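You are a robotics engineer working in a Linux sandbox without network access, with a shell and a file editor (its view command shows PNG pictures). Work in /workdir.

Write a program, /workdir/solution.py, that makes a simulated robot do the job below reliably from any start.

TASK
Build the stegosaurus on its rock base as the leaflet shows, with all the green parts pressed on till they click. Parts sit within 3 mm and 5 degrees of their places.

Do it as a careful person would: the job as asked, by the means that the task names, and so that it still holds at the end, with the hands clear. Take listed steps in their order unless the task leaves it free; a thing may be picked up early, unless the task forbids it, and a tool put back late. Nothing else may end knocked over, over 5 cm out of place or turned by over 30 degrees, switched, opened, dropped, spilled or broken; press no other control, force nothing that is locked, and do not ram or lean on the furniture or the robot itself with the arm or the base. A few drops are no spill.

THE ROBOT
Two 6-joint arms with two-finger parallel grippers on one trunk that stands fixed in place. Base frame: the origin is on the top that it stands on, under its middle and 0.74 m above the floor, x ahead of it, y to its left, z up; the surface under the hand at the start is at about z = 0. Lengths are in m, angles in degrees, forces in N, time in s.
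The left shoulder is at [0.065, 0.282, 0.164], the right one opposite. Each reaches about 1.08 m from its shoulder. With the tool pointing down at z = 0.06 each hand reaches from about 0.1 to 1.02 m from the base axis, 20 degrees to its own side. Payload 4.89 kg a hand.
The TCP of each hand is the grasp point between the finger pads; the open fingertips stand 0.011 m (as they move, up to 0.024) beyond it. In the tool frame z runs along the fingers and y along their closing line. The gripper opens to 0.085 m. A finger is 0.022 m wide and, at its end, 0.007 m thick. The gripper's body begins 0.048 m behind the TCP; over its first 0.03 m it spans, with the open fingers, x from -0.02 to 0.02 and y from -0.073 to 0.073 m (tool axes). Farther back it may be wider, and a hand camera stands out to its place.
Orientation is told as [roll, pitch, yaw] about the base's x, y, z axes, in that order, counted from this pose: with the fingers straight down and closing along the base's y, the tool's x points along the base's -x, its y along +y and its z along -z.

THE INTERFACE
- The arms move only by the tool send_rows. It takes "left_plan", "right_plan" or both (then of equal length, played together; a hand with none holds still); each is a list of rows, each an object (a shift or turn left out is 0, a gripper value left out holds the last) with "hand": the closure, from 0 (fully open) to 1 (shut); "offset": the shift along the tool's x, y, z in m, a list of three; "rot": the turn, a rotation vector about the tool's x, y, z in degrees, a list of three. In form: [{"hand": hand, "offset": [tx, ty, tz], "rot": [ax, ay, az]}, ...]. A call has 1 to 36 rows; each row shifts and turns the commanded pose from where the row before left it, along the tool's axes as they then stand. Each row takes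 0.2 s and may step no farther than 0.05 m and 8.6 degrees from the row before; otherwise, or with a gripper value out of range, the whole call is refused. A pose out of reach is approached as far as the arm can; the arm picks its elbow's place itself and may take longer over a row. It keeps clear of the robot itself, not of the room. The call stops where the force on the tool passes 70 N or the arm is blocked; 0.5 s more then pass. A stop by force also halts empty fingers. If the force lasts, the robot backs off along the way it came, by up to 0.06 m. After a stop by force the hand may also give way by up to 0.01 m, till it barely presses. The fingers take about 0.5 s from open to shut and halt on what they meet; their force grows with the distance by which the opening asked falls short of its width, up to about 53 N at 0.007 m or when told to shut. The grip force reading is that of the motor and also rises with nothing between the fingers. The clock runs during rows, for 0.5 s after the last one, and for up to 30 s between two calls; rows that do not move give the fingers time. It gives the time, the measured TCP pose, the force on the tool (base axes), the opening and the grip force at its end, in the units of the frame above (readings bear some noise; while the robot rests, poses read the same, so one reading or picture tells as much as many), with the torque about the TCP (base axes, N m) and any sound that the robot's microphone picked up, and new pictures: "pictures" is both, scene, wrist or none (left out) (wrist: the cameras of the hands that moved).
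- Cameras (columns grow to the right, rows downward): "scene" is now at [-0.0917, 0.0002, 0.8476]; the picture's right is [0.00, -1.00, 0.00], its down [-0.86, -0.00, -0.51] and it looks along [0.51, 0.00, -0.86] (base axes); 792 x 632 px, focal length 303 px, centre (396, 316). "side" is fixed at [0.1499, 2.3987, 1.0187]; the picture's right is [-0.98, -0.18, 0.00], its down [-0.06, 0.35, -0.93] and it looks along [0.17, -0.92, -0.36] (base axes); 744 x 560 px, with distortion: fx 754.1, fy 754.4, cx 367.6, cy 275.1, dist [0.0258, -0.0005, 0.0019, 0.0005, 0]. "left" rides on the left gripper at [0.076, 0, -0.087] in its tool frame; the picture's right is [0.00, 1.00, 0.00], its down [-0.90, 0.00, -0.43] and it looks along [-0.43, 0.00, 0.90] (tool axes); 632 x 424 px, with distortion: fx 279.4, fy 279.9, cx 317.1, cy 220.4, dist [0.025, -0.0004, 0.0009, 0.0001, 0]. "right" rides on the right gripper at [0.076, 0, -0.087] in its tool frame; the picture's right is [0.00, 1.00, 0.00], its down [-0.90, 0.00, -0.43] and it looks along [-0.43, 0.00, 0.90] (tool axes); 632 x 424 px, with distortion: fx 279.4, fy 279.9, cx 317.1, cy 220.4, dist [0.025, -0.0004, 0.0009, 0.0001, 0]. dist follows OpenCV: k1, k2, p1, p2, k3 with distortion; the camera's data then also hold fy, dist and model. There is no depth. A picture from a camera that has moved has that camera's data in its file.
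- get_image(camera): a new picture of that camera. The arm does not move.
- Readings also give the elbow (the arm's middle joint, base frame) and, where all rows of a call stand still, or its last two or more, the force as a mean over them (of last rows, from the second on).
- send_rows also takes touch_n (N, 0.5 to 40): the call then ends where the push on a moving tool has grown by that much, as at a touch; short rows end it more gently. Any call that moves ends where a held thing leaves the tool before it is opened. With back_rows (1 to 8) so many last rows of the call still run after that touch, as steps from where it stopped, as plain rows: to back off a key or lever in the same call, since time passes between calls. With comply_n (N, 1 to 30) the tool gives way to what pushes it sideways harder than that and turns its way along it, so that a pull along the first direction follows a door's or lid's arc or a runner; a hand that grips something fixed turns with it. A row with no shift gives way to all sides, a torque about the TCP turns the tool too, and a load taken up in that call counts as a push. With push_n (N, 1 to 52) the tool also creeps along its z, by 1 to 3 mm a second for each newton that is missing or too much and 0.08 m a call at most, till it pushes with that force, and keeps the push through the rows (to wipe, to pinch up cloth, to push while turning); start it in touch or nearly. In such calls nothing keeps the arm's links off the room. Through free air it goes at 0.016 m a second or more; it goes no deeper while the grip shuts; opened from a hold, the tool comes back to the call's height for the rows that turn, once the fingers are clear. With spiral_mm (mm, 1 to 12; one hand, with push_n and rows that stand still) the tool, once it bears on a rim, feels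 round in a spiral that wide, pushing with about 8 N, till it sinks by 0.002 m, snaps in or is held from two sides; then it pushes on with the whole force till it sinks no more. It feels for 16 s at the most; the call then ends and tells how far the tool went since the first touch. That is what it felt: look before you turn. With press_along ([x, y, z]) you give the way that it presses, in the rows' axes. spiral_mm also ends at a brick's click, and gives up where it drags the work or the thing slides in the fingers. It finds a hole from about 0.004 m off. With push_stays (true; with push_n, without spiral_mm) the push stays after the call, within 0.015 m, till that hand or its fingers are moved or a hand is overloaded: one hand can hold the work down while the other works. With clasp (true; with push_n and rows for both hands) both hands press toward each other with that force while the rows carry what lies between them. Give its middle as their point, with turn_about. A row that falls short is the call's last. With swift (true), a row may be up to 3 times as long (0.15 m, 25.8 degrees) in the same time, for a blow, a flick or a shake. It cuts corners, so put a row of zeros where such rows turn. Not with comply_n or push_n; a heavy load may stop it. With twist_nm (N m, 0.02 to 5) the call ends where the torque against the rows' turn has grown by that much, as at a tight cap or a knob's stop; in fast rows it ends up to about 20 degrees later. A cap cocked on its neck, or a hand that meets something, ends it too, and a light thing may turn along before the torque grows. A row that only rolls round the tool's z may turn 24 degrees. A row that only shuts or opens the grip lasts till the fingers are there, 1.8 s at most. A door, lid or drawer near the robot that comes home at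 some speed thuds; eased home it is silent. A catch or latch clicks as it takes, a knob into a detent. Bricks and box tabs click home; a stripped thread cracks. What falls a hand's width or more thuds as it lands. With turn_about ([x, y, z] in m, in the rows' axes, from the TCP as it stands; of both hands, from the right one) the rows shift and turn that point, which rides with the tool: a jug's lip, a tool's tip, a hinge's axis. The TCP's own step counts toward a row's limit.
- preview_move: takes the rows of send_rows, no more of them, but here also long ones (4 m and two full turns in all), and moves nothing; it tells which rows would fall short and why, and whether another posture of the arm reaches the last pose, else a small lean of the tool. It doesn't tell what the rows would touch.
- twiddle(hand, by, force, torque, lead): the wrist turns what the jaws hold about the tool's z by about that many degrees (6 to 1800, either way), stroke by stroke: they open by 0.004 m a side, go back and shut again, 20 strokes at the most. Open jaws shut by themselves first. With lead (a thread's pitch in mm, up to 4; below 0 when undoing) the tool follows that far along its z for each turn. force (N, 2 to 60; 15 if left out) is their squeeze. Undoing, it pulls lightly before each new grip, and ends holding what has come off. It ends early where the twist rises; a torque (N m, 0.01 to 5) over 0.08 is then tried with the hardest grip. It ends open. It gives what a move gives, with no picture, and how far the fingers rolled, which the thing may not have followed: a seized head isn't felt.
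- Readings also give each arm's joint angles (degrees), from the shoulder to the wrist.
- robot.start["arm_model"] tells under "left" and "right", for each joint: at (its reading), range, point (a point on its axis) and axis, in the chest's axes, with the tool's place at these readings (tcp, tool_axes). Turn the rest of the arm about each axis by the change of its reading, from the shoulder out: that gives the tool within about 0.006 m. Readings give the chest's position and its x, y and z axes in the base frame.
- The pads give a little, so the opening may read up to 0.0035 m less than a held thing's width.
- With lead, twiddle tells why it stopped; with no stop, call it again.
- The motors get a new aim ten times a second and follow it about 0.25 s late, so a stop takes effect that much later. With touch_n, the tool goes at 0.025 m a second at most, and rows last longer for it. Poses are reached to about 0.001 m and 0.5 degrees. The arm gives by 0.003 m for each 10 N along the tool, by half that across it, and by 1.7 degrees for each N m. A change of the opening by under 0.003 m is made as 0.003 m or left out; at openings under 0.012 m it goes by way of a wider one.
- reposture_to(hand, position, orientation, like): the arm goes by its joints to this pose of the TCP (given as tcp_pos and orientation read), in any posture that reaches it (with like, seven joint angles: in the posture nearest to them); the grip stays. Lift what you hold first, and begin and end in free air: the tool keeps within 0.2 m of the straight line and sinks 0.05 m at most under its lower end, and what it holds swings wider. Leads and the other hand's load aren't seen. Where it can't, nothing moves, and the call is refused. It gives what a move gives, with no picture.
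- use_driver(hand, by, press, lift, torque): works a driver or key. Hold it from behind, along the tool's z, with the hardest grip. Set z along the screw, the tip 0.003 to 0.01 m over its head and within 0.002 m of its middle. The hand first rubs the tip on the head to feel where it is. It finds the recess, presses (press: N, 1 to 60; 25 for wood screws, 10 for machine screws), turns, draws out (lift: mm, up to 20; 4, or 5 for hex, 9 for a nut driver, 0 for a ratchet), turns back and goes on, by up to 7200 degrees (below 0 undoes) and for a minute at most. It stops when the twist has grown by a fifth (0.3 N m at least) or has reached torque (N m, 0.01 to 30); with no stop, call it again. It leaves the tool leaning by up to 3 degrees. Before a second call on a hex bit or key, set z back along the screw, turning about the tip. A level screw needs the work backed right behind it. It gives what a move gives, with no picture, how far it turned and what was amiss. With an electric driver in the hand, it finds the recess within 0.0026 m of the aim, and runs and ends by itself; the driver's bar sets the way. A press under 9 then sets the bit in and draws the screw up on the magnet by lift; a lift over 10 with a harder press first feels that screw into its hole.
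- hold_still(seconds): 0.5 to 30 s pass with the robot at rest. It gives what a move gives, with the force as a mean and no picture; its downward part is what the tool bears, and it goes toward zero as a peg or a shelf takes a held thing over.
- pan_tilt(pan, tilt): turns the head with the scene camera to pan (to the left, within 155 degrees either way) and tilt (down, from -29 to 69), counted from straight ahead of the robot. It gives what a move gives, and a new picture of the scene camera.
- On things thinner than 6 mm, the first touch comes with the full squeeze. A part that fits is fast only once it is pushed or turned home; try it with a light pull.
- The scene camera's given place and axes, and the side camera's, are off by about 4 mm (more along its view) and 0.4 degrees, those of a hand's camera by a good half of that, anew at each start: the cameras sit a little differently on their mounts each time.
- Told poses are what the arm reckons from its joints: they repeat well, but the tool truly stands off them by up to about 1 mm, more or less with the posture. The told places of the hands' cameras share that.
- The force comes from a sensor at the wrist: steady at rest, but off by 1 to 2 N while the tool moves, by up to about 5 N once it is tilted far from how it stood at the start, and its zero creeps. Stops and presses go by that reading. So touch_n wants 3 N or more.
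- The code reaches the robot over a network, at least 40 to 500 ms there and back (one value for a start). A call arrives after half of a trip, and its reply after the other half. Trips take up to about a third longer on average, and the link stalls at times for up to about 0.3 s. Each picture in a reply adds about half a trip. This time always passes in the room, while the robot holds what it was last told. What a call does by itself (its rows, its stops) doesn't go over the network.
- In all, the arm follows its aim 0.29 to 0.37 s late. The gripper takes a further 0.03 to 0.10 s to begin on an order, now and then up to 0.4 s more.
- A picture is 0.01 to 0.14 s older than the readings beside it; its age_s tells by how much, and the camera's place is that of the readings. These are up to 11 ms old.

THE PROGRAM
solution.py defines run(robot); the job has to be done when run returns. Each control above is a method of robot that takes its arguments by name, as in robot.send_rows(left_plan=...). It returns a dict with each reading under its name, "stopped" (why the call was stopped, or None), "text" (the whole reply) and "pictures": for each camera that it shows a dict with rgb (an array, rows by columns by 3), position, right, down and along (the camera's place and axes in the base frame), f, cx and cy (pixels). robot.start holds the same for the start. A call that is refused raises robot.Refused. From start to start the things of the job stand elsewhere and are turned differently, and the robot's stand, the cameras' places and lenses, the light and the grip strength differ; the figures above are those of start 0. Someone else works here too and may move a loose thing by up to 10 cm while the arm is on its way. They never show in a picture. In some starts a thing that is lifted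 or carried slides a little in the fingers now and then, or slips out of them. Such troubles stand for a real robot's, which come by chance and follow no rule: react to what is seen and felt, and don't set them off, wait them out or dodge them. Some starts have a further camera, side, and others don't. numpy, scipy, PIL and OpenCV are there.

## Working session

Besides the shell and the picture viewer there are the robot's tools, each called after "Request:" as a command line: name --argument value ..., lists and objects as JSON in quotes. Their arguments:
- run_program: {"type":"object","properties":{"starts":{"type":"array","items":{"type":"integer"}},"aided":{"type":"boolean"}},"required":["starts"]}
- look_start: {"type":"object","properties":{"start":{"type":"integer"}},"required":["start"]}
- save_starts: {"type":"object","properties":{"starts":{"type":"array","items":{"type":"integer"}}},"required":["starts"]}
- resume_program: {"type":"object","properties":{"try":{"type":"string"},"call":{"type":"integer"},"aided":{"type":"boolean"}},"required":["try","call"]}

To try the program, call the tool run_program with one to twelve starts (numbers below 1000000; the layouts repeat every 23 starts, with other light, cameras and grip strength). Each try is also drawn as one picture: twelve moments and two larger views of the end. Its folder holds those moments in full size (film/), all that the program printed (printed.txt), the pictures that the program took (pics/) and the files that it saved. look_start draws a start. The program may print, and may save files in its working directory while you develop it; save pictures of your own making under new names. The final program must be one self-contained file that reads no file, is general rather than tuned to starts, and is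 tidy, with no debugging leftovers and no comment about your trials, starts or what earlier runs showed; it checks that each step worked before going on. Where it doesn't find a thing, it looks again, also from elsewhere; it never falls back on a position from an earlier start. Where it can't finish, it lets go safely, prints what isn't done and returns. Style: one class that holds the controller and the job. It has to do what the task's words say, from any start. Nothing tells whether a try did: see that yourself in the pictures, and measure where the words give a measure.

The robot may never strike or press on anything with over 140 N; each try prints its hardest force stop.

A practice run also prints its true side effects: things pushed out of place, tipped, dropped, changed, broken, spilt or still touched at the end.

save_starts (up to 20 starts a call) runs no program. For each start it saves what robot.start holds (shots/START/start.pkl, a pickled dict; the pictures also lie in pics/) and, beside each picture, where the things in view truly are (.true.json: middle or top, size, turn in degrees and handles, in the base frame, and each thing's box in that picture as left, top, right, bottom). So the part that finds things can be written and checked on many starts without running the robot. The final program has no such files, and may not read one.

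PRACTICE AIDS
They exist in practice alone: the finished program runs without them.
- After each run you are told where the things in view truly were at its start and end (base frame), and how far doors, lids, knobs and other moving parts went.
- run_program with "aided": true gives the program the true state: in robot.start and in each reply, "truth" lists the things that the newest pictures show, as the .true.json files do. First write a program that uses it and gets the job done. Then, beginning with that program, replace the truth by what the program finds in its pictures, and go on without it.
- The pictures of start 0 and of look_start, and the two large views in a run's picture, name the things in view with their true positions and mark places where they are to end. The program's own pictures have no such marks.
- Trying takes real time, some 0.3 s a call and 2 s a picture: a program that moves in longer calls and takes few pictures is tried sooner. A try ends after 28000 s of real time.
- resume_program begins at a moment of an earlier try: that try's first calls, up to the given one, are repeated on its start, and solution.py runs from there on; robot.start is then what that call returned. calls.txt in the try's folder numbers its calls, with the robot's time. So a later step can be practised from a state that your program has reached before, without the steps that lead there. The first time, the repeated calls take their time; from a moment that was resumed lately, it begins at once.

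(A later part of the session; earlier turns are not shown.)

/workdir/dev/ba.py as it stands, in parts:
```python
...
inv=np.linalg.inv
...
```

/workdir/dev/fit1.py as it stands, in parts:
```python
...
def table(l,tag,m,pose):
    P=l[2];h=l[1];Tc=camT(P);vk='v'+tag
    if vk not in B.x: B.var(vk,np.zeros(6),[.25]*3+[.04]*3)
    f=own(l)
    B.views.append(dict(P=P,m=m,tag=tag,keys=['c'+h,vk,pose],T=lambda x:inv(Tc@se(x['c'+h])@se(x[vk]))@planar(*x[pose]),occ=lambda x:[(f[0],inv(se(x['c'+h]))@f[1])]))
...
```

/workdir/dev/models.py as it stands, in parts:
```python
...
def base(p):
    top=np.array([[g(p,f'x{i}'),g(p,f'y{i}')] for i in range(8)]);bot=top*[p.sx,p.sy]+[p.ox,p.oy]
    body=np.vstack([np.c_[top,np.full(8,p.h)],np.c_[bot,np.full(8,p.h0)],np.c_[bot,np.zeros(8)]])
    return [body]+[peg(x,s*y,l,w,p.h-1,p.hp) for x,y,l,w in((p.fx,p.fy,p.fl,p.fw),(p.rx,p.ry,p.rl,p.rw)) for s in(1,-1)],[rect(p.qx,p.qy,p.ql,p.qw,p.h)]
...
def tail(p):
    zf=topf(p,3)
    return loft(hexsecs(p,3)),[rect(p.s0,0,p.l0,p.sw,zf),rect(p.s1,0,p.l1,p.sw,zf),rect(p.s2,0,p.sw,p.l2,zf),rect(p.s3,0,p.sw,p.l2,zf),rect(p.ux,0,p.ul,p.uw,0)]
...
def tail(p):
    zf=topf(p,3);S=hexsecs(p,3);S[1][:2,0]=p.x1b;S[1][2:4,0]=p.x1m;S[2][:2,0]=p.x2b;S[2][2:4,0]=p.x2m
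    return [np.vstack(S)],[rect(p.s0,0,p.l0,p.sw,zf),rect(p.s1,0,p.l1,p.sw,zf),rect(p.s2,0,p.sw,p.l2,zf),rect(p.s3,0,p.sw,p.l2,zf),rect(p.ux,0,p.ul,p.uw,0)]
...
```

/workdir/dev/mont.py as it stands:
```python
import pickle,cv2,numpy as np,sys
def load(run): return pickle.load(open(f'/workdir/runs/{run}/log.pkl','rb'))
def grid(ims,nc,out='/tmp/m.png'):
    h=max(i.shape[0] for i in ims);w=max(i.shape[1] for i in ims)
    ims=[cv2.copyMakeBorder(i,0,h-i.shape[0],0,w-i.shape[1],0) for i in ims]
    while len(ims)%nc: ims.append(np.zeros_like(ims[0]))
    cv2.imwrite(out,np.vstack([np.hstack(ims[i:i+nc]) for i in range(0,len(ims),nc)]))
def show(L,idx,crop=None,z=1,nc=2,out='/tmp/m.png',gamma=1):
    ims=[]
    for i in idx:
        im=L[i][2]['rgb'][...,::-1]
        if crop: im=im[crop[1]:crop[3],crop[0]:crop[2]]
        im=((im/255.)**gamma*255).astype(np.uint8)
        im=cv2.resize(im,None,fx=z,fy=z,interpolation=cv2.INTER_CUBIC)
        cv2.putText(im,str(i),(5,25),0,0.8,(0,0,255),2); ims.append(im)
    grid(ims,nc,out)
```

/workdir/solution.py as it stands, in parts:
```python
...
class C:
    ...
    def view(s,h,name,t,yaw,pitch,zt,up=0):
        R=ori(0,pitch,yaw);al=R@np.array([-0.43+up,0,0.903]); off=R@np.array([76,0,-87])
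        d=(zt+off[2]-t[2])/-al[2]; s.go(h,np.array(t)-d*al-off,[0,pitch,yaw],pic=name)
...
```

```bash
cd /workdir
cat > dev/core.py <<'E'
"""Builds the stegosaurus kit on its rock base. Lengths are in mm and angles in degrees."""
from types import SimpleNamespace as Record

import cv2
import numpy as np
from numpy.linalg import inv, norm
from scipy.spatial import ConvexHull
from scipy.spatial.transform import Rotation


# ---------------------------------------------------------------- frames

def frame(x=0.0, y=0.0, z=0.0, roll=0.0, pitch=0.0, yaw=0.0):
    pose = np.eye(4)
    pose[:3, :3] = Rotation.from_euler("xyz", [roll, pitch, yaw], degrees=True).as_matrix()
    pose[:3, 3] = x, y, z
    return pose


def unframe(pose):
    return np.r_[pose[:3, 3], Rotation.from_matrix(pose[:3, :3]).as_euler("xyz", degrees=True)]


def apply(pose, points):
    return np.asarray(points, float) @ pose[:3, :3].T + pose[:3, 3]


def unit(vectors):
    return vectors / (norm(vectors, axis=-1, keepdims=True) + 1e-12)


def wrap(angle, period=360):
    return (angle + period / 2) % period - period / 2


DOWN = np.diag([-1.0, 1.0, -1.0, 1.0])  # the tool's axes at orientation zero


# ---------------------------------------------------------------- the kit

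def mirrored(*points):
    """The points (x, half width, z) on both sides of the middle plane."""
    return np.array([(x, side * y, z) for x, y, z in points for side in (1, -1)], float)


def block(x, y, length, width, low, high):
    return mirrored(*[(end * length / 2, width / 2, z) for end in (1, -1) for z in (low, high)]) + (x, y, 0)


def slot(x, y, length, width, z, slope=0.0):
    return np.array([(x + a * length / 2, y + b * width / 2, z + a * slope * length / 2)
                     for a, b in ((1, 1), (1, -1), (-1, -1), (-1, 1))])


def level(outline, z):
    return np.c_[outline, np.full(len(outline), z)]


def faces(solids):
    """The bounding planes of convex solids, padded to one array."""
    sets = [np.unique(ConvexHull(solid).equations.round(6), axis=0) for solid in solids]
    most = max(map(len, sets))
    return np.array([np.vstack([planes] + [planes[:1]] * (most - len(planes))) for planes in sets])


def shape(solids, slots=(), **facts):
    """A thing made of convex solids, with sample points along its edges and round its slots."""
    corners = np.vstack(solids)
    edges = [(a, b, True) for rim in slots for a, b in zip(rim, np.roll(rim, 1, axis=0))]
    for solid in solids:
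        hull = ConvexHull(solid)
        for face, (triangle, neighbours) in enumerate(zip(hull.simplices, hull.neighbors)):
            for k, other in enumerate(neighbours):
                if other > face and hull.equations[face, :3] @ hull.equations[other, :3] < 0.9995:
                    edges.append((solid[triangle[k - 1]], solid[triangle[k - 2]], False))
    samples = {}
    for a, b, is_rim in edges:
        length = norm(b - a)
        count = int(max(1, (length - 1.6) / (0.9 + length / 60)))
        margin = min(0.8 / length, 0.4)
        for t in margin + (1 - 2 * margin) * (np.arange(count) + 0.5) / count:
            point = a + t * (b - a)
            samples[tuple(point.round(2))] = (*point, *unit(b - a), is_rim)
    samples = np.array(list(samples.values()))
    middle = (corners.min(0) + corners.max(0)) / 2
    return Record(solids=solids, corners=corners, planes=faces(solids), points=samples[:, :3],
                  along=samples[:, 3:6], rim=samples[:, 6] > 0, middle=middle,
                  radius=norm(corners - middle, axis=1).max(), **facts)


def leg(*sections):
    rings = [mirrored(*[(end * x, y, z) for end in (1, -1) for x, y in ((a, b / 2), (0.55 * a, b))])
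             for a, b, z in sections]
    circle = np.array([(np.cos(a), np.sin(a)) for a in np.radians(np.arange(0, 360, 30))])
    pin = np.vstack([level(3.1 * circle, 35), level(3.1 * circle, 42), level(2.1 * circle, 43)])
    return shape([np.vstack(pair) for pair in zip(rings, rings[1:])] + [pin], colour="green", period=180,
                 grip=Record(x=0, tip=21, turn=90, width=2 * sections[3][0]))


def plate(colour, tab, half, waist, height):
    blade = mirrored(*[(end * x, y, z) for end in (1, -1)
                       for x, y, z in ((tab, 2.5, 10.4), (half, 2.5, waist), (1.5, 1.5, height))])
    return shape([blade, block(0, 0, 2 * tab, 5, 0, 10.41)], colour=colour, period=180,
                 grip=Record(x=0, tip=14, turn=0, width=5))


def spike():
    prong = np.array([(side * x, y, z) for side in (1, -1) for x, y, z in (
        (2.5, -2, 10), (2.5, 4, 10), (2.5, 4.7, 20.7), (2.5, 10.7, 20.7), (1, 15, 36.4), (1, 17, 36.4))])
    return shape([block(0, 0, 5, 8, 0, 10.01), prong, prong * (1, -1, 1)], colour=None, period=180,
                 grip=Record(x=0, tip=13, turn=90, width=5))


ROCK = np.array([(-97.8, 27.9), (-46.6, 54), (65.1, 52.2), (104.2, 23.3),
                 (100.5, -32.5), (55.8, -57.7), (-79.1, -55.9), (-102.5, -18.7)])
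KIT = {
    "base": shape(
        [np.vstack([level(ROCK, 14), level(1.08 * ROCK, 6), level(1.08 * ROCK, 0)])]
        + [block(x, side * y, length, 6, 13, 20) for x, y, length in ((-45, 13.5, 8), (45, 19, 14))
           for side in (1, -1)],
        [slot(0, -46, 44.5, 5.5, 14)], outline=level(ROCK, 14), period=360),
    "rack": shape([block(0, 0, 270, 100, 0, 10.2)], outline=slot(0, 0, 270, 100, 10.2), period=180),
    "leaflet": shape(
        [np.array([(x, y + behind, z) for x in (210, -210) for y, z in ((0, 0), (150, 255)) for behind in (0, 3)])],
        outline=np.array([(-210, 0, 0), (210, 0, 0), (210, 150, 255), (-210, 150, 255.0)]), period=360),
    "thin leg": leg((11, 8.5, 0), (11, 8.5, 10), (9, 7.5, 16), (11, 8.5, 29), (9, 8.5, 36)),
    "thick leg": leg((13, 10, 0), (13, 10, 10), (11, 9, 16), (17, 10, 29), (15, 10, 36)),
    "belly": shape(
        [mirrored((-86, 15, 24), (-50, 22, 24), (0, 27, 24), (50, 24, 24), (86, 16, 24), (-86, 14, 15),
                  (86, 16, 15), (-52, 25.5, 11), (55, 29, 12), (-66, 12, 0), (-53, 22, 0), (54, 27.7, 0),
                  (68, 15, 0))]
        + [block(x, 0, length, 12, 23, 30) for x, length in ((-71, 8), (0, 30), (71, 14))],
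        colour="cream", period=360, grip=Record(x=0, tip=8, turn=0, width=56)),
    "back": shape(
        [mirrored(*[(end * x, y, z) for end in (1, -1) for x, y, z in (
            (55, 20, 0), (55, 18, 12), (55, 7, 27), (20, 26, 0), (22, 24, 17), (18, 7, 37))])],
        [slot(-38, 0, 13.5, 5.5, 31.6, 0.27), slot(0, 0, 16.5, 5.5, 37), slot(38, 0, 13.5, 5.5, 31.6, -0.27)],
        colour="green", period=180, grip=Record(x=0, tip=3, turn=0, width=51)),
    "neck": shape(
        [mirrored((14.5, 19, 0), (14.5, 18, 12), (14.5, 7, 27), (-62, 11, 0), (-62, 11, 10), (-62, 6, 17)),
         block(-72.4, 0, 22.8, 18, 0, 4.7), block(-73, 0, 6, 9, 4, 11)],
        [slot(-40, 0, 8.5, 5.5, 19.9, 0.13), slot(-12, 0, 10.5, 5.5, 23.5, 0.13)],
        colour="green", period=360, grip=Record(x=-9, tip=3, turn=0, width=35)),
    "tail": shape(
        [mirrored((-14.5, 19, 0), (-14.5, 18, 12), (-14.5, 7, 27), (112.2, 9.8, 0), (112.2, 9.9, 7),
                  (112.2, 6.8, 15.5), (142, 3, 0), (142, 3, 4), (142, 2, 7))],
        [slot(x, 0, length, width, 25.7 - 0.091 * x, -0.091)
         for x, length, width in ((16, 10.5, 5.5), (46, 8.5, 5.5), (76, 5.5, 8.5), (104, 5.5, 8.5))],
        colour="green", period=360, grip=Record(x=9, tip=3, turn=180, width=35)),
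    "head": shape(
        [mirrored((-34, 5, 0), (-37, 4, 5), (-32, 4, 11), (-12, 12, 0), (-11, 12.2, 12), (-12, 6, 20),
                  (9.5, 11, 0), (9.5, 11, 12), (6, 6, 20))],
        colour="green", period=360, grip=Record(x=-5, tip=3, turn=0, width=24)),
    "red plate": plate("red", 8, 18, 26.4, 48.4),
    "orange plate": plate("orange", 6.5, 15, 23.4, 41.4),
    "yellow plate": plate("yellow", 5, 12, 20.4, 34.4),
    "pink plate": plate("pink", 4, 9.5, 18.3, 29.3),
    "spike": spike(),
    "plaque": shape([block(0, 0, 44, 5, 0, 8.31), block(0, 0, 52, 5, 8.3, 24.2)], colour=None, period=180,
                    grip=Record(x=0, tip=11, turn=0, width=5)),
}
RACK_SLOTS = [frame(x, y, 5) for x in (-100, -50, 0, 50, 100) for y in (30, -30)]

# Hue (angle of log red/green against log blue/green), its tolerance and the range of its strength.
COLOURS = {"green": (-135, 25, 0.4, 9), "cream": (-75, 15, 0.15, 0.5), "red": (2, 9, 0.5, 9),
           "orange": (-36, 17, 0.45, 9), "yellow": (-78, 14, 0.5, 9), "pink": (22, 11, 0.22, 0.9)}


# ---------------------------------------------------------------- the hand

STROKE = 85.0


def reach(opening):
    """How far the fingertips stand beyond the TCP."""
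    return np.interp(opening, [0, 8, 17, 34, 42, 51, 68, 85], [24, 24.3, 24.1, 23.3, 22, 20.7, 16.8, 10.8])


def gripper(opening):
    """Convex solids that enclose the gripper, in the tool's frame."""
    tip, pad = reach(opening), opening / 2
    finger = [block(0, pad + 3.7, 23.6, 8.5, tip - 39, tip + 0.8),
              np.vstack([block(0, pad + 7, 16, 4, tip - 9, tip - 8), block(0, pad + 18, 20, 28, tip - 50, tip - 46)]),
              np.vstack([block(0, pad + 12, 30, 28, tip - 56, tip - 38), block(0, 22, 42, 40, -90, -70),
                         block(0, pad + 28, 30, 16, tip - 62, tip - 48)])]
    return finger + [solid * (1, -1, 1) for solid in finger] + [block(0, 0, 80, 80, -140, -62)]


# ---------------------------------------------------------------- pictures

def camera_pose(picture):
    left, _, right = np.linalg.svd(np.c_[picture["right"], picture["down"], picture["along"]])
    pose = np.eye(4)
    pose[:3, :3], pose[:3, 3] = left @ right, 1000 * np.asarray(picture["position"])
    return pose


def project(view, points):
    """Pixels of points in the camera's frame."""
    x, y = points[..., 0] / points[..., 2], points[..., 1] / points[..., 2]
    k1, k2, p1, p2 = view.dist[:4]
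    r = np.minimum(x * x + y * y, 4)
    gain = 1 + k1 * r + k2 * r * r
    bent = np.stack([x * gain + 2 * p1 * x * y + p2 * (r + 2 * x * x),
                     y * gain + 2 * p2 * x * y + p1 * (r + 2 * y * y)], -1)
    return bent * view.focal + view.centre


def pixels(view, points):
    return project(view, apply(inv(view.camera), points))


def point_at(view, pixel, z):
    """The point at height z that a pixel shows."""
    ray = np.r_[(pixel - view.centre) / view.focal, 1]
    for _ in range(4):
        ray[:2] += (pixel - project(view, ray)) / view.focal
    ray, eye = view.camera[:3, :3] @ ray, view.camera[:3, 3]
    return eye + ray * (z - eye[2]) / ray[2]


def sample(image, where):
    return cv2.remap(image, where.astype(np.float32), None, cv2.INTER_CUBIC)


def cast(planes, eye, rays):
    """The distance along each ray to the nearest solid, and the normal of the face that it meets."""
    slant = np.tensordot(rays, planes[..., :3], (1, 2))
    t = -(planes[..., :3] @ eye + planes[..., 3]) / np.where(abs(slant) < 1e-12, 1e-12, slant)
    entries = np.where(slant < 0, t, -np.inf)
    enter, leave = entries.max(2), np.where(slant >= 0, t, np.inf).min(2)
    enter = np.where((enter < leave) & (enter > 0), enter, np.inf)
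    each, solid = np.arange(len(rays)), enter.argmin(1)
    return enter[each, solid], planes[solid, entries[each, solid].argmax(1), :3]


def visible_edges(view, kind, pose, blockers):
    """Which of a thing's edge samples show as clean edges in a view."""
    model = KIT[kind]
    local = apply(inv(view.camera) @ pose, model.points)
    at = project(view, local)
    size = np.array(view.image.shape[1::-1])
    index = np.flatnonzero((local[:, 2] > 20) & (at > 8).all(1) & (at < size - 8).all(1))
    eye = apply(inv(pose), view.camera[:3, 3])
    rays, distance = unit(model.points[index] - eye), norm(model.points[index] - eye, axis=1)
    across = np.cross(rays, model.along[index])
    good, across = norm(across, axis=1) > 0.3, unit(across)
    (depth_a, normal_a), (depth_b, normal_b) = (cast(model.planes, eye, rays + s * 2e-4 * across) for s in (1, -1))
    near = np.minimum(depth_a, depth_b)
    good &= abs(near - distance) < 0.6
    good &= (np.maximum(depth_a, depth_b) > near + 1) | ((normal_a * normal_b).sum(1) < 0.95) | model.rim[index]
    for side, depth, normal in ((1, depth_a, normal_a), (-1, depth_b, normal_b)):
        depth_beside, normal_beside = cast(model.planes, eye, rays + side * 0.007 * across)
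        good &= np.where(np.isinf(depth), np.isinf(depth_beside),
                         np.isfinite(depth_beside) & ((normal * normal_beside).sum(1) > 0.8))
    for planes, place in blockers:
        into = inv(place) @ pose
        for side in (1, -1):
            beside = (rays[good] + side * 0.008 * across[good]) @ into[:3, :3].T
            good[good] = cast(planes, apply(into, eye), beside)[0] > distance[good] - 1
    return index[good]


def find_edges(view, at, along, radius):
    """The colour edge across each expected one: its place, its normal and a weight."""
    normal = along @ [[0, 1], [-1, 0]]
    steps = np.arange(-radius - 1, radius + 1.01, 0.25)
    line = at[:, None] + normal[:, None] * steps[:, None]
    profile = sum(sample(view.image, line + k * along[:, None]) for k in (-1, 0, 1)) / 3
    slope, steps = norm(profile[:, 4:] - profile[:, :-4], axis=2), steps[2:-2]
    peak = (slope[:, 1:-1] >= slope[:, :-2]) & (slope[:, 1:-1] > slope[:, 2:])
    merit = peak * np.sqrt(slope[:, 1:-1]) * np.exp(-(steps[1:-1] / radius) ** 2)
    best, each = merit.argmax(1) + 1, np.arange(len(at))
    before, top, after = (slope[each, best + k] for k in (-1, 0, 1))
    offset = steps[best] + np.clip(0.125 * (before - after) / np.minimum(before - 2 * top + after, -1e-6), -0.2, 0.2)
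    return at + normal * offset[:, None], normal, np.clip((top - 2.5) / 12, 0, 1) * (merit.max(1) > 0)


def colour_mask(view, colour):
    hue, tolerance, weakest, strongest = COLOURS[colour]
    strength = abs(view.chroma)
    return ((abs(wrap(np.angle(view.chroma, deg=True) - hue)) < tolerance) & (strength > weakest)
            & (strength < strongest) & (view.image.max(2) > 30)).astype(np.uint8)


def silhouette(view, solids, pose, corner=(0, 0), size=None):
    mask = np.zeros(size or view.image.shape[:2], np.uint8)
    for solid in solids:
        outline = cv2.convexHull(((pixels(view, apply(pose, solid)) - corner) * 16).astype(np.int32))
        cv2.fillConvexPoly(mask, outline, 255, cv2.LINE_8, 4)
    return mask > 0


def match_blob(view, blob, corner, kind):
    """The pose of a standing part whose silhouette covers a blob best, and their overlap."""
    model = KIT[kind]
    centre = np.argwhere(blob).mean(0)[::-1] + corner
    aim = point_at(view, centre, model.middle[2])

    def attempt(yaw):
        pose = frame(*aim, yaw=yaw) @ frame(*-model.middle)
        drawn = silhouette(view, model.solids, pose, corner, blob.shape)
        if drawn.any():
            seen = point_at(view, np.argwhere(drawn).mean(0)[::-1] + corner, model.middle[2])
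            pose[:2, 3] += (aim - seen)[:2]
            drawn = silhouette(view, model.solids, pose, corner, blob.shape)
        return (drawn & blob).sum() / (drawn | blob).sum(), yaw, pose, drawn.sum()

    if not 0.5 < attempt(0)[3] / blob.sum() < 2.2:
        return None, 0.0
    coarse = max((attempt(yaw) for yaw in range(0, model.period, 12)), key=lambda result: result[0])
    best = max((attempt(coarse[1] + turn) for turn in range(-8, 9, 2)), key=lambda result: result[0])
    return best[2], best[0]


def standing_parts(view):
    """(kind, pose, overlap) of the green parts and the belly that a view shows standing on the table."""
    found = []
    for colour in ("green", "cream"):
        mask = cv2.morphologyEx(colour_mask(view, colour), cv2.MORPH_OPEN, np.ones((3, 3), np.uint8))
        for contour in cv2.findContours(mask, cv2.RETR_EXTERNAL, cv2.CHAIN_APPROX_NONE)[0]:
            x, y, width, height = cv2.boundingRect(contour)
            if cv2.contourArea(contour) < 40 or min(x, y) < 2 or x + width > mask.shape[1] - 2:
                continue
            margin = max(width, height) // 2
            corner = np.array([x - margin, y - margin])
            blob = np.zeros((height + 2 * margin, width + 2 * margin), np.uint8)
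            blob = cv2.drawContours(blob, [contour - corner], 0, 1, -1) > 0
            matches = [(kind, *match_blob(view, blob, corner, kind))
                       for kind in KIT if getattr(KIT[kind], "colour", None) == colour]
            best = max(matches, key=lambda match: match[2])
            if best[2] > 0.68:
                found.append(best)
    return found


def find_outline(view, kind, xs, ys, yaws):
    """The pose on a grid at which a large thing's outline lies best on the picture's edges, and its score."""
    outline = KIT[kind].outline
    spans = [(a, b, int(norm(b - a) / 25) + 3) for a, b in zip(outline, np.roll(outline, 1, axis=0))]
    points = np.array([a + (b - a) * (k + 0.5) / count for a, b, count in spans for k in range(count)])
    along = np.array([unit(b - a) for a, b, count in spans for _ in range(count)])
    image = np.log(cv2.GaussianBlur(view.image, (0, 0), 1.0) + 15)
    field = (((cv2.Sobel(image, -1, 1, 0) + 1j * cv2.Sobel(image, -1, 0, 1)) / 8) ** 2).mean(2)
    field = field / (abs(field) + 0.012 ** 2)
    field = np.dstack([field.real, field.imag]).astype(np.float32)
    grid = np.stack(np.meshgrid(xs, ys, [0]), -1).reshape(-1, 1, 3)
    best = None, -1.0
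    for yaw in yaws:
        turn = frame(yaw=yaw)
        spots = grid + apply(turn, points)
        at = pixels(view, spots)
        heading = -(unit(pixels(view, spots + apply(turn, along)) - at) @ [1, 1j]) ** 2
        seen = sample(field, at)
        scores = (seen[..., 0] * heading.real + seen[..., 1] * heading.imag).mean(1)
        if scores.max() > best[1]:
            best = frame(*grid[scores.argmax(), 0], yaw=yaw), scores.max()
    return best
E
cat > /tmp/t1.py <<'E'
import sys,time,pickle; sys.path.insert(0,'/workdir/dev')
from core import *
from arm import things
from mont import load
def mkview(P):
    im=cv2.GaussianBlur(P['rgb'].astype(np.float32),(0,0),.6);lg=np.log(im+4);ch=(lg[...,0]-lg[...,1])+1j*(lg[...,2]-lg[...,1]);ch-=np.median(ch.real)+1j*np.median(ch.imag)
    return Record(image=im,chroma=ch,camera=camera_pose(P),focal=np.array([P['f'],P.get('fy',P['f'])]),centre=np.array([P['cx'],P['cy']])-.5,dist=P.get('dist',np.zeros(5)))
if __name__=='__main__':
  for i in range(1,13):
    L=load(f'010_start{i}');print(i)
    for k in(0,1,3):
        v=mkview(L[k][2]);t=time.time();F=standing_parts(v)
        print('  ',L[k][0],round(time.time()-t,1),' '.join('%s(%d,%d,%d)%.2f'%(n,*unframe(p)[[0,1,5]],s) for n,p,s in F))
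    for k,n,xs,ys in((2,'base',(400,600),(-150,80)),(3,'rack',(440,640),(130,400))):
        v=mkview(L[k][2]);t=time.time();p,s=find_outline(v,n,np.arange(*xs,4),np.arange(*ys,4),range(0,180,3));print('  ',n,unframe(p)[[0,1,5]].round(),round(s,2),round(time.time()-t,1),end='')
    print()
E
python3 /tmp/t1.py
```

```text
1
   r1 0.2 thin leg(589,-432,132)0.89 thin leg(584,-370,152)0.76 back(424,-331,88)0.97 head(341,-429,72)0.89 neck(311,-271,82)0.94 belly(515,-354,86)0.99
   r2 0.1 thin leg(582,-369,72)0.74 thick leg(586,-429,116)0.84 thin leg(515,-216,70)0.80 back(424,-330,88)0.96 belly(515,-352,86)0.98
   l1 0.1 thin leg(616,-142,116)0.82 tail(387,177,91)0.93
   base [472. -58.  72.] 0.91 0.7   rack [520. 314.  72.] 0.64 0.7
2
   r1 0.2 thick leg(637,-320,134)0.84 thin leg(628,-196,70)0.86 thin leg(604,-372,136)0.79 head(463,-406,101)0.88 back(441,-295,91)0.94 neck(314,-284,100)0.93 belly(545,-376,88)0.95
   r2 0.1 thick leg(638,-320,130)0.80 thin leg(604,-373,89)0.81 head(466,-406,96)0.87 back(443,-295,91)0.94 belly(547,-376,88)0.96
   l1 0.1 tail(376,194,88)0.92
   base [468. -58.  69.] 0.85 0.7   rack [520. 230.  63.] 0.8 0.7
3
   r1 0.2 thin leg(534,-466,82)0.80 back(446,-306,89)0.94 neck(353,-315,109)0.93 head(346,-444,112)0.88 belly(529,-330,89)0.92
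   r2 0.1 thin leg(593,-296,88)0.77 thin leg(533,-466,98)0.84 back(447,-306,88)0.94 belly(530,-328,89)0.96
   l1 0.1 tail(340,154,82)0.94
   base [532. -70.  96.] 0.89 0.7   rack [528. 206.  75.] 0.74 0.7
4
   r1 0.2 thin leg(659,-364,72)0.81 thin leg(651,-241,84)0.85 head(473,-469,109)0.89 back(421,-297,89)0.97 neck(357,-271,89)0.95 belly(546,-370,94)0.98
   r2 0.2 thin leg(656,-365,78)0.81 thin leg(481,-336,46)0.71 head(473,-468,106)0.91 back(420,-297,89)0.97 belly(546,-369,94)0.98
   l1 0.1 tail(415,244,70)0.93
   base [532. -70. 117.] 0.88 0.6   rack [568. 310.  96.] 0.75 0.7
5
   r1 0.2 thin leg(653,-417,84)0.84 thin leg(647,-329,100)0.83 thin leg(634,-283,2)0.69 thin leg(608,-373,162)0.69 back(425,-291,86)0.97 neck(356,-262,59)0.93 head(299,-406,70)0.90 belly(541,-377,84)0.98
   r2 0.1 thin leg(651,-418,78)0.83 thin leg(644,-329,104)0.80 thin leg(605,-373,96)0.72 back(424,-291,88)0.96 belly(540,-377,84)0.98
   l1 0.1 tail(421,163,98)0.92
   base [484. -62. 117.] 0.86 0.7   rack [536. 278.  99.] 0.81 0.8
6
   r1 0.2 thin leg(646,-451,174)0.85 thin leg(635,-309,116)0.85 thin leg(597,-427,144)0.75 back(431,-321,91)0.97 neck(426,-156,66)0.92 head(378,-439,62)0.90 belly(520,-355,101)0.97
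   r2 0.1 thin leg(642,-454,44)0.81 thin leg(632,-309,118)0.81 thin leg(594,-426,82)0.70 back(429,-320,91)0.97 belly(519,-354,100)0.97
   l1 0.1 thin leg(535,-175,101)0.84 tail(461,209,100)0.94
   base [488.  -2.  81.] 0.83 0.7   rack [584. 282.  87.] 0.82 0.8
7
   r1 0.2 thin leg(642,-246,8)0.76 thin leg(632,-317,84)0.81 thin leg(619,-421,126)0.82 head(423,-432,66)0.88 back(435,-274,72)0.95 neck(317,-201,91)0.92 belly(545,-380,89)0.96
   r2 0.1 thin leg(631,-317,91)0.77 thin leg(618,-422,132)0.88 head(424,-432,62)0.87 back(435,-274,72)0.95 belly(546,-379,88)0.98
   l1 0.1 thin leg(653,-127,116)0.87 tail(310,192,94)0.92
   base [500. -58.  72.] 0.86 0.7   rack [528. 306. 114.] 0.81 0.8
8
   r1 0.2 thin leg(647,-315,91)0.81 thin leg(648,-436,62)0.80 thin leg(616,-378,156)0.71 thin leg(597,-259,14)0.73 head(537,-462,68)0.86 back(435,-317,89)0.98 neck(365,-262,86)0.95 belly(517,-319,98)0.98
   r2 0.2 thin leg(646,-315,80)0.79 thin leg(646,-437,53)0.82 thin leg(615,-379,96)0.73 head(536,-462,66)0.92 back(434,-317,91)0.96 belly(517,-319,96)0.97
   l1 0.1 tail(381,159,94)0.95
   base [452. -30. 102.] 0.8 0.7   rack [516. 294.  69.] 0.66 0.7
9
   r1 0.2 thin leg(639,-328,-2)0.78 thin leg(638,-278,2)0.74 thin leg(610,-204,108)0.82 thin leg(476,-482,124)0.88 back(416,-297,94)0.97 neck(332,-289,80)0.94 head(323,-423,96)0.88 belly(523,-270,76)0.97
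   r2 0.1 thin leg(638,-328,118)0.71 thin leg(608,-204,89)0.80 thick leg(475,-479,108)0.85 belly(524,-270,74)0.97
   l1 0.1 tail(418,160,104)0.93
   base [452. -18.  69.] 0.9 0.6   rack [568. 266.  78.] 0.88 0.8
10
   r1 0.2 thin leg(654,-449,89)0.84 thin leg(648,-289,100)0.83 thin leg(606,-404,158)0.74 thin leg(568,-219,29)0.69 head(420,-407,94)0.90 back(424,-285,91)0.96 neck(275,-250,64)0.92 belly(529,-347,101)0.97
   r2 0.2 thin leg(653,-449,84)0.88 thin leg(647,-289,98)0.80 thin leg(604,-405,89)0.72 head(420,-407,91)0.88 back(425,-285,89)0.95 belly(530,-346,100)0.98
   l1 0.1 tail(391,207,88)0.94
   base [480. -66.  69.] 0.86 0.6   rack [516. 310.  81.] 0.67 0.7
11
   r1 0.2 thin leg(648,-222,18)0.80 thin leg(619,-405,152)0.77 thin leg(603,-302,108)0.81 thin leg(494,-408,132)0.89 back(425,-268,94)0.97 head(354,-392,108)0.94 neck(324,-272,66)0.94 belly(504,-278,89)0.98
   r2 0.1 thin leg(616,-406,94)0.81 thick leg(600,-302,122)0.81 thick leg(491,-407,108)0.85 back(424,-268,94)0.97 belly(502,-279,89)0.98
   l1 0.1 tail(377,178,86)0.94
   base [476. -34.  78.] 0.8 0.6   rack [512. 302.  90.] 0.78 0.7
12
   r1 0.2 thick leg(646,-314,140)0.84 thin leg(596,-309,4)0.73 thin leg(473,-416,68)0.82 back(430,-278,94)0.96 head(389,-362,94)0.92 neck(252,-254,126)0.95 belly(535,-324,94)0.97
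   r2 0.1 thick leg(646,-315,136)0.81 thin leg(593,-309,84)0.75 thick leg(472,-415,66)0.84 back(430,-278,94)0.97 belly(536,-324,94)0.97
   l1 0.1 thin leg(596,-146,114)0.80 tail(403,226,84)0.93
   base [468. -82. 102.] 0.87 0.7   rack [548. 246. 108.] 0.8 0.7
```

```bash
cd /workdir; python3 - <<'E'
s=open('dev/core.py').read()
a=s.index('# Hue (angle');b=s.index('# ---------------------------------------------------------------- the hand')
s=s[:a]+'''# Hue (the angle of log red/green and log blue/green), its tolerance, and the least strength.
COLOURS = {"green": (-138, 25, 0.13), "cream": (-75, 15, 0.13), "red": (2, 10, 0.15),
           "orange": (-36, 18, 0.15), "yellow": (-78, 15, 0.15), "pink": (24, 12, 0.12)}


'''+s[b:]
a=s.index('def colour_mask');b=s.index('def silhouette')
s=s[:a]+'''def colour_mask(view, colour):
    hue, tolerance, least = COLOURS[colour]
    red, green, blue = np.moveaxis((view.image + 4) / view.grey, 2, 0)
    seen = np.degrees(np.arctan2(np.log(np.maximum(blue / green, 1e-3)), np.log(np.maximum(red / green, 1e-3))))
    return ((abs(wrap(seen - hue)) < tolerance) & (np.hypot(red - green, blue - green) > least)).astype(np.uint8)


'''+s[b:]
open('dev/core.py','w').write(s)
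s=open('/tmp/t1.py').read()
s=s.replace("return Record(image=im,chroma=ch,","return Record(image=im,grey=np.median(im[:260,:,1]+4)*np.median(((im+4)/(im[...,1:2]+4)).reshape(-1,3),0),")
s=s[:s.index("    for k,n,xs")].replace("for k in(0,1,3)","for k in(0,)")
open('/tmp/t1.py','w').write(s)
E
python3 /tmp/t1.py | grep r1
```

```text
   r1 0.2 thin leg(585,-370,119)0.82 thin leg(590,-431,101)0.87 thick leg(518,-217,72)0.84 back(424,-331,88)0.96 head(342,-429,70)0.96 neck(311,-271,82)0.97 belly(516,-353,86)0.98
   r1 0.2 thick leg(639,-320,122)0.88 thick leg(628,-196,62)0.88 thin leg(607,-372,-2)0.74 thin leg(551,-227,44)0.84 head(464,-406,100)0.95 back(441,-295,91)0.98 neck(314,-284,100)0.96 belly(546,-375,88)0.94
   r1 0.2 thin leg(661,-205,28)0.70 thin leg(646,-270,156)0.70 thick leg(597,-295,76)0.69 thick leg(534,-466,82)0.80 back(446,-306,88)0.97 neck(352,-316,112)0.96 head(345,-444,116)0.97 belly(530,-328,89)0.93
   r1 0.2 thick leg(659,-364,84)0.86 thick leg(651,-241,62)0.83 thin leg(519,-252,0)0.75 thin leg(485,-336,112)0.79 head(474,-468,108)0.94 back(421,-297,88)0.95 neck(357,-271,89)0.96 belly(547,-369,94)0.99
   r1 0.2 thick leg(654,-417,108)0.81 thick leg(647,-328,108)0.82 thin leg(635,-282,154)0.78 thin leg(610,-374,170)0.71 back(426,-291,88)0.95 neck(356,-262,59)0.95 head(299,-406,72)0.95 belly(542,-377,84)0.98
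   r1 0.2 thin leg(647,-450,55)0.87 thick leg(635,-308,126)0.86 thin leg(597,-427,132)0.84 thin leg(533,-177,52)0.77 back(431,-321,91)0.95 neck(425,-156,68)0.94 head(377,-439,66)0.93 belly(521,-354,101)0.97
   r1 0.3 thin leg(643,-246,168)0.83 thick leg(632,-316,101)0.84 thick leg(619,-420,124)0.81 head(423,-432,64)0.96 back(435,-273,72)0.96 neck(317,-202,91)0.98 belly(546,-380,89)0.97
   r1 0.3 thick leg(647,-315,80)0.86 thick leg(647,-435,52)0.87 thin leg(618,-378,156)0.83 thin leg(598,-258,40)0.80 head(538,-462,66)0.96 back(435,-316,91)0.95 neck(365,-262,86)0.95 belly(518,-319,98)0.98
   r1 0.3 thin leg(640,-328,14)0.82 thin leg(639,-278,160)0.80 thick leg(610,-204,88)0.82 thick leg(476,-480,118)0.92 back(417,-297,94)0.96 neck(332,-289,80)0.96 head(323,-424,94)0.97 belly(524,-270,76)0.97
   r1 0.2 thick leg(654,-448,101)0.86 thick leg(648,-289,119)0.86 thin leg(607,-405,144)0.81 thin leg(569,-218,0)0.82 head(419,-407,98)0.93 back(424,-285,89)0.97 neck(274,-249,64)0.97 belly(530,-346,101)0.97
   r1 0.3 thin leg(648,-221,2)0.87 thin leg(620,-405,132)0.86 thick leg(602,-301,116)0.91 thick leg(493,-407,126)0.93 back(425,-268,94)0.95 head(354,-393,109)0.94 neck(324,-272,64)0.94 belly(504,-277,89)0.99
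   r1 0.2 thick leg(647,-314,114)0.86 thin leg(598,-309,148)0.71 thick leg(473,-415,82)0.92 back(430,-277,94)0.97 head(389,-362,96)0.94 neck(252,-254,126)0.96 belly(535,-323,94)0.97
```

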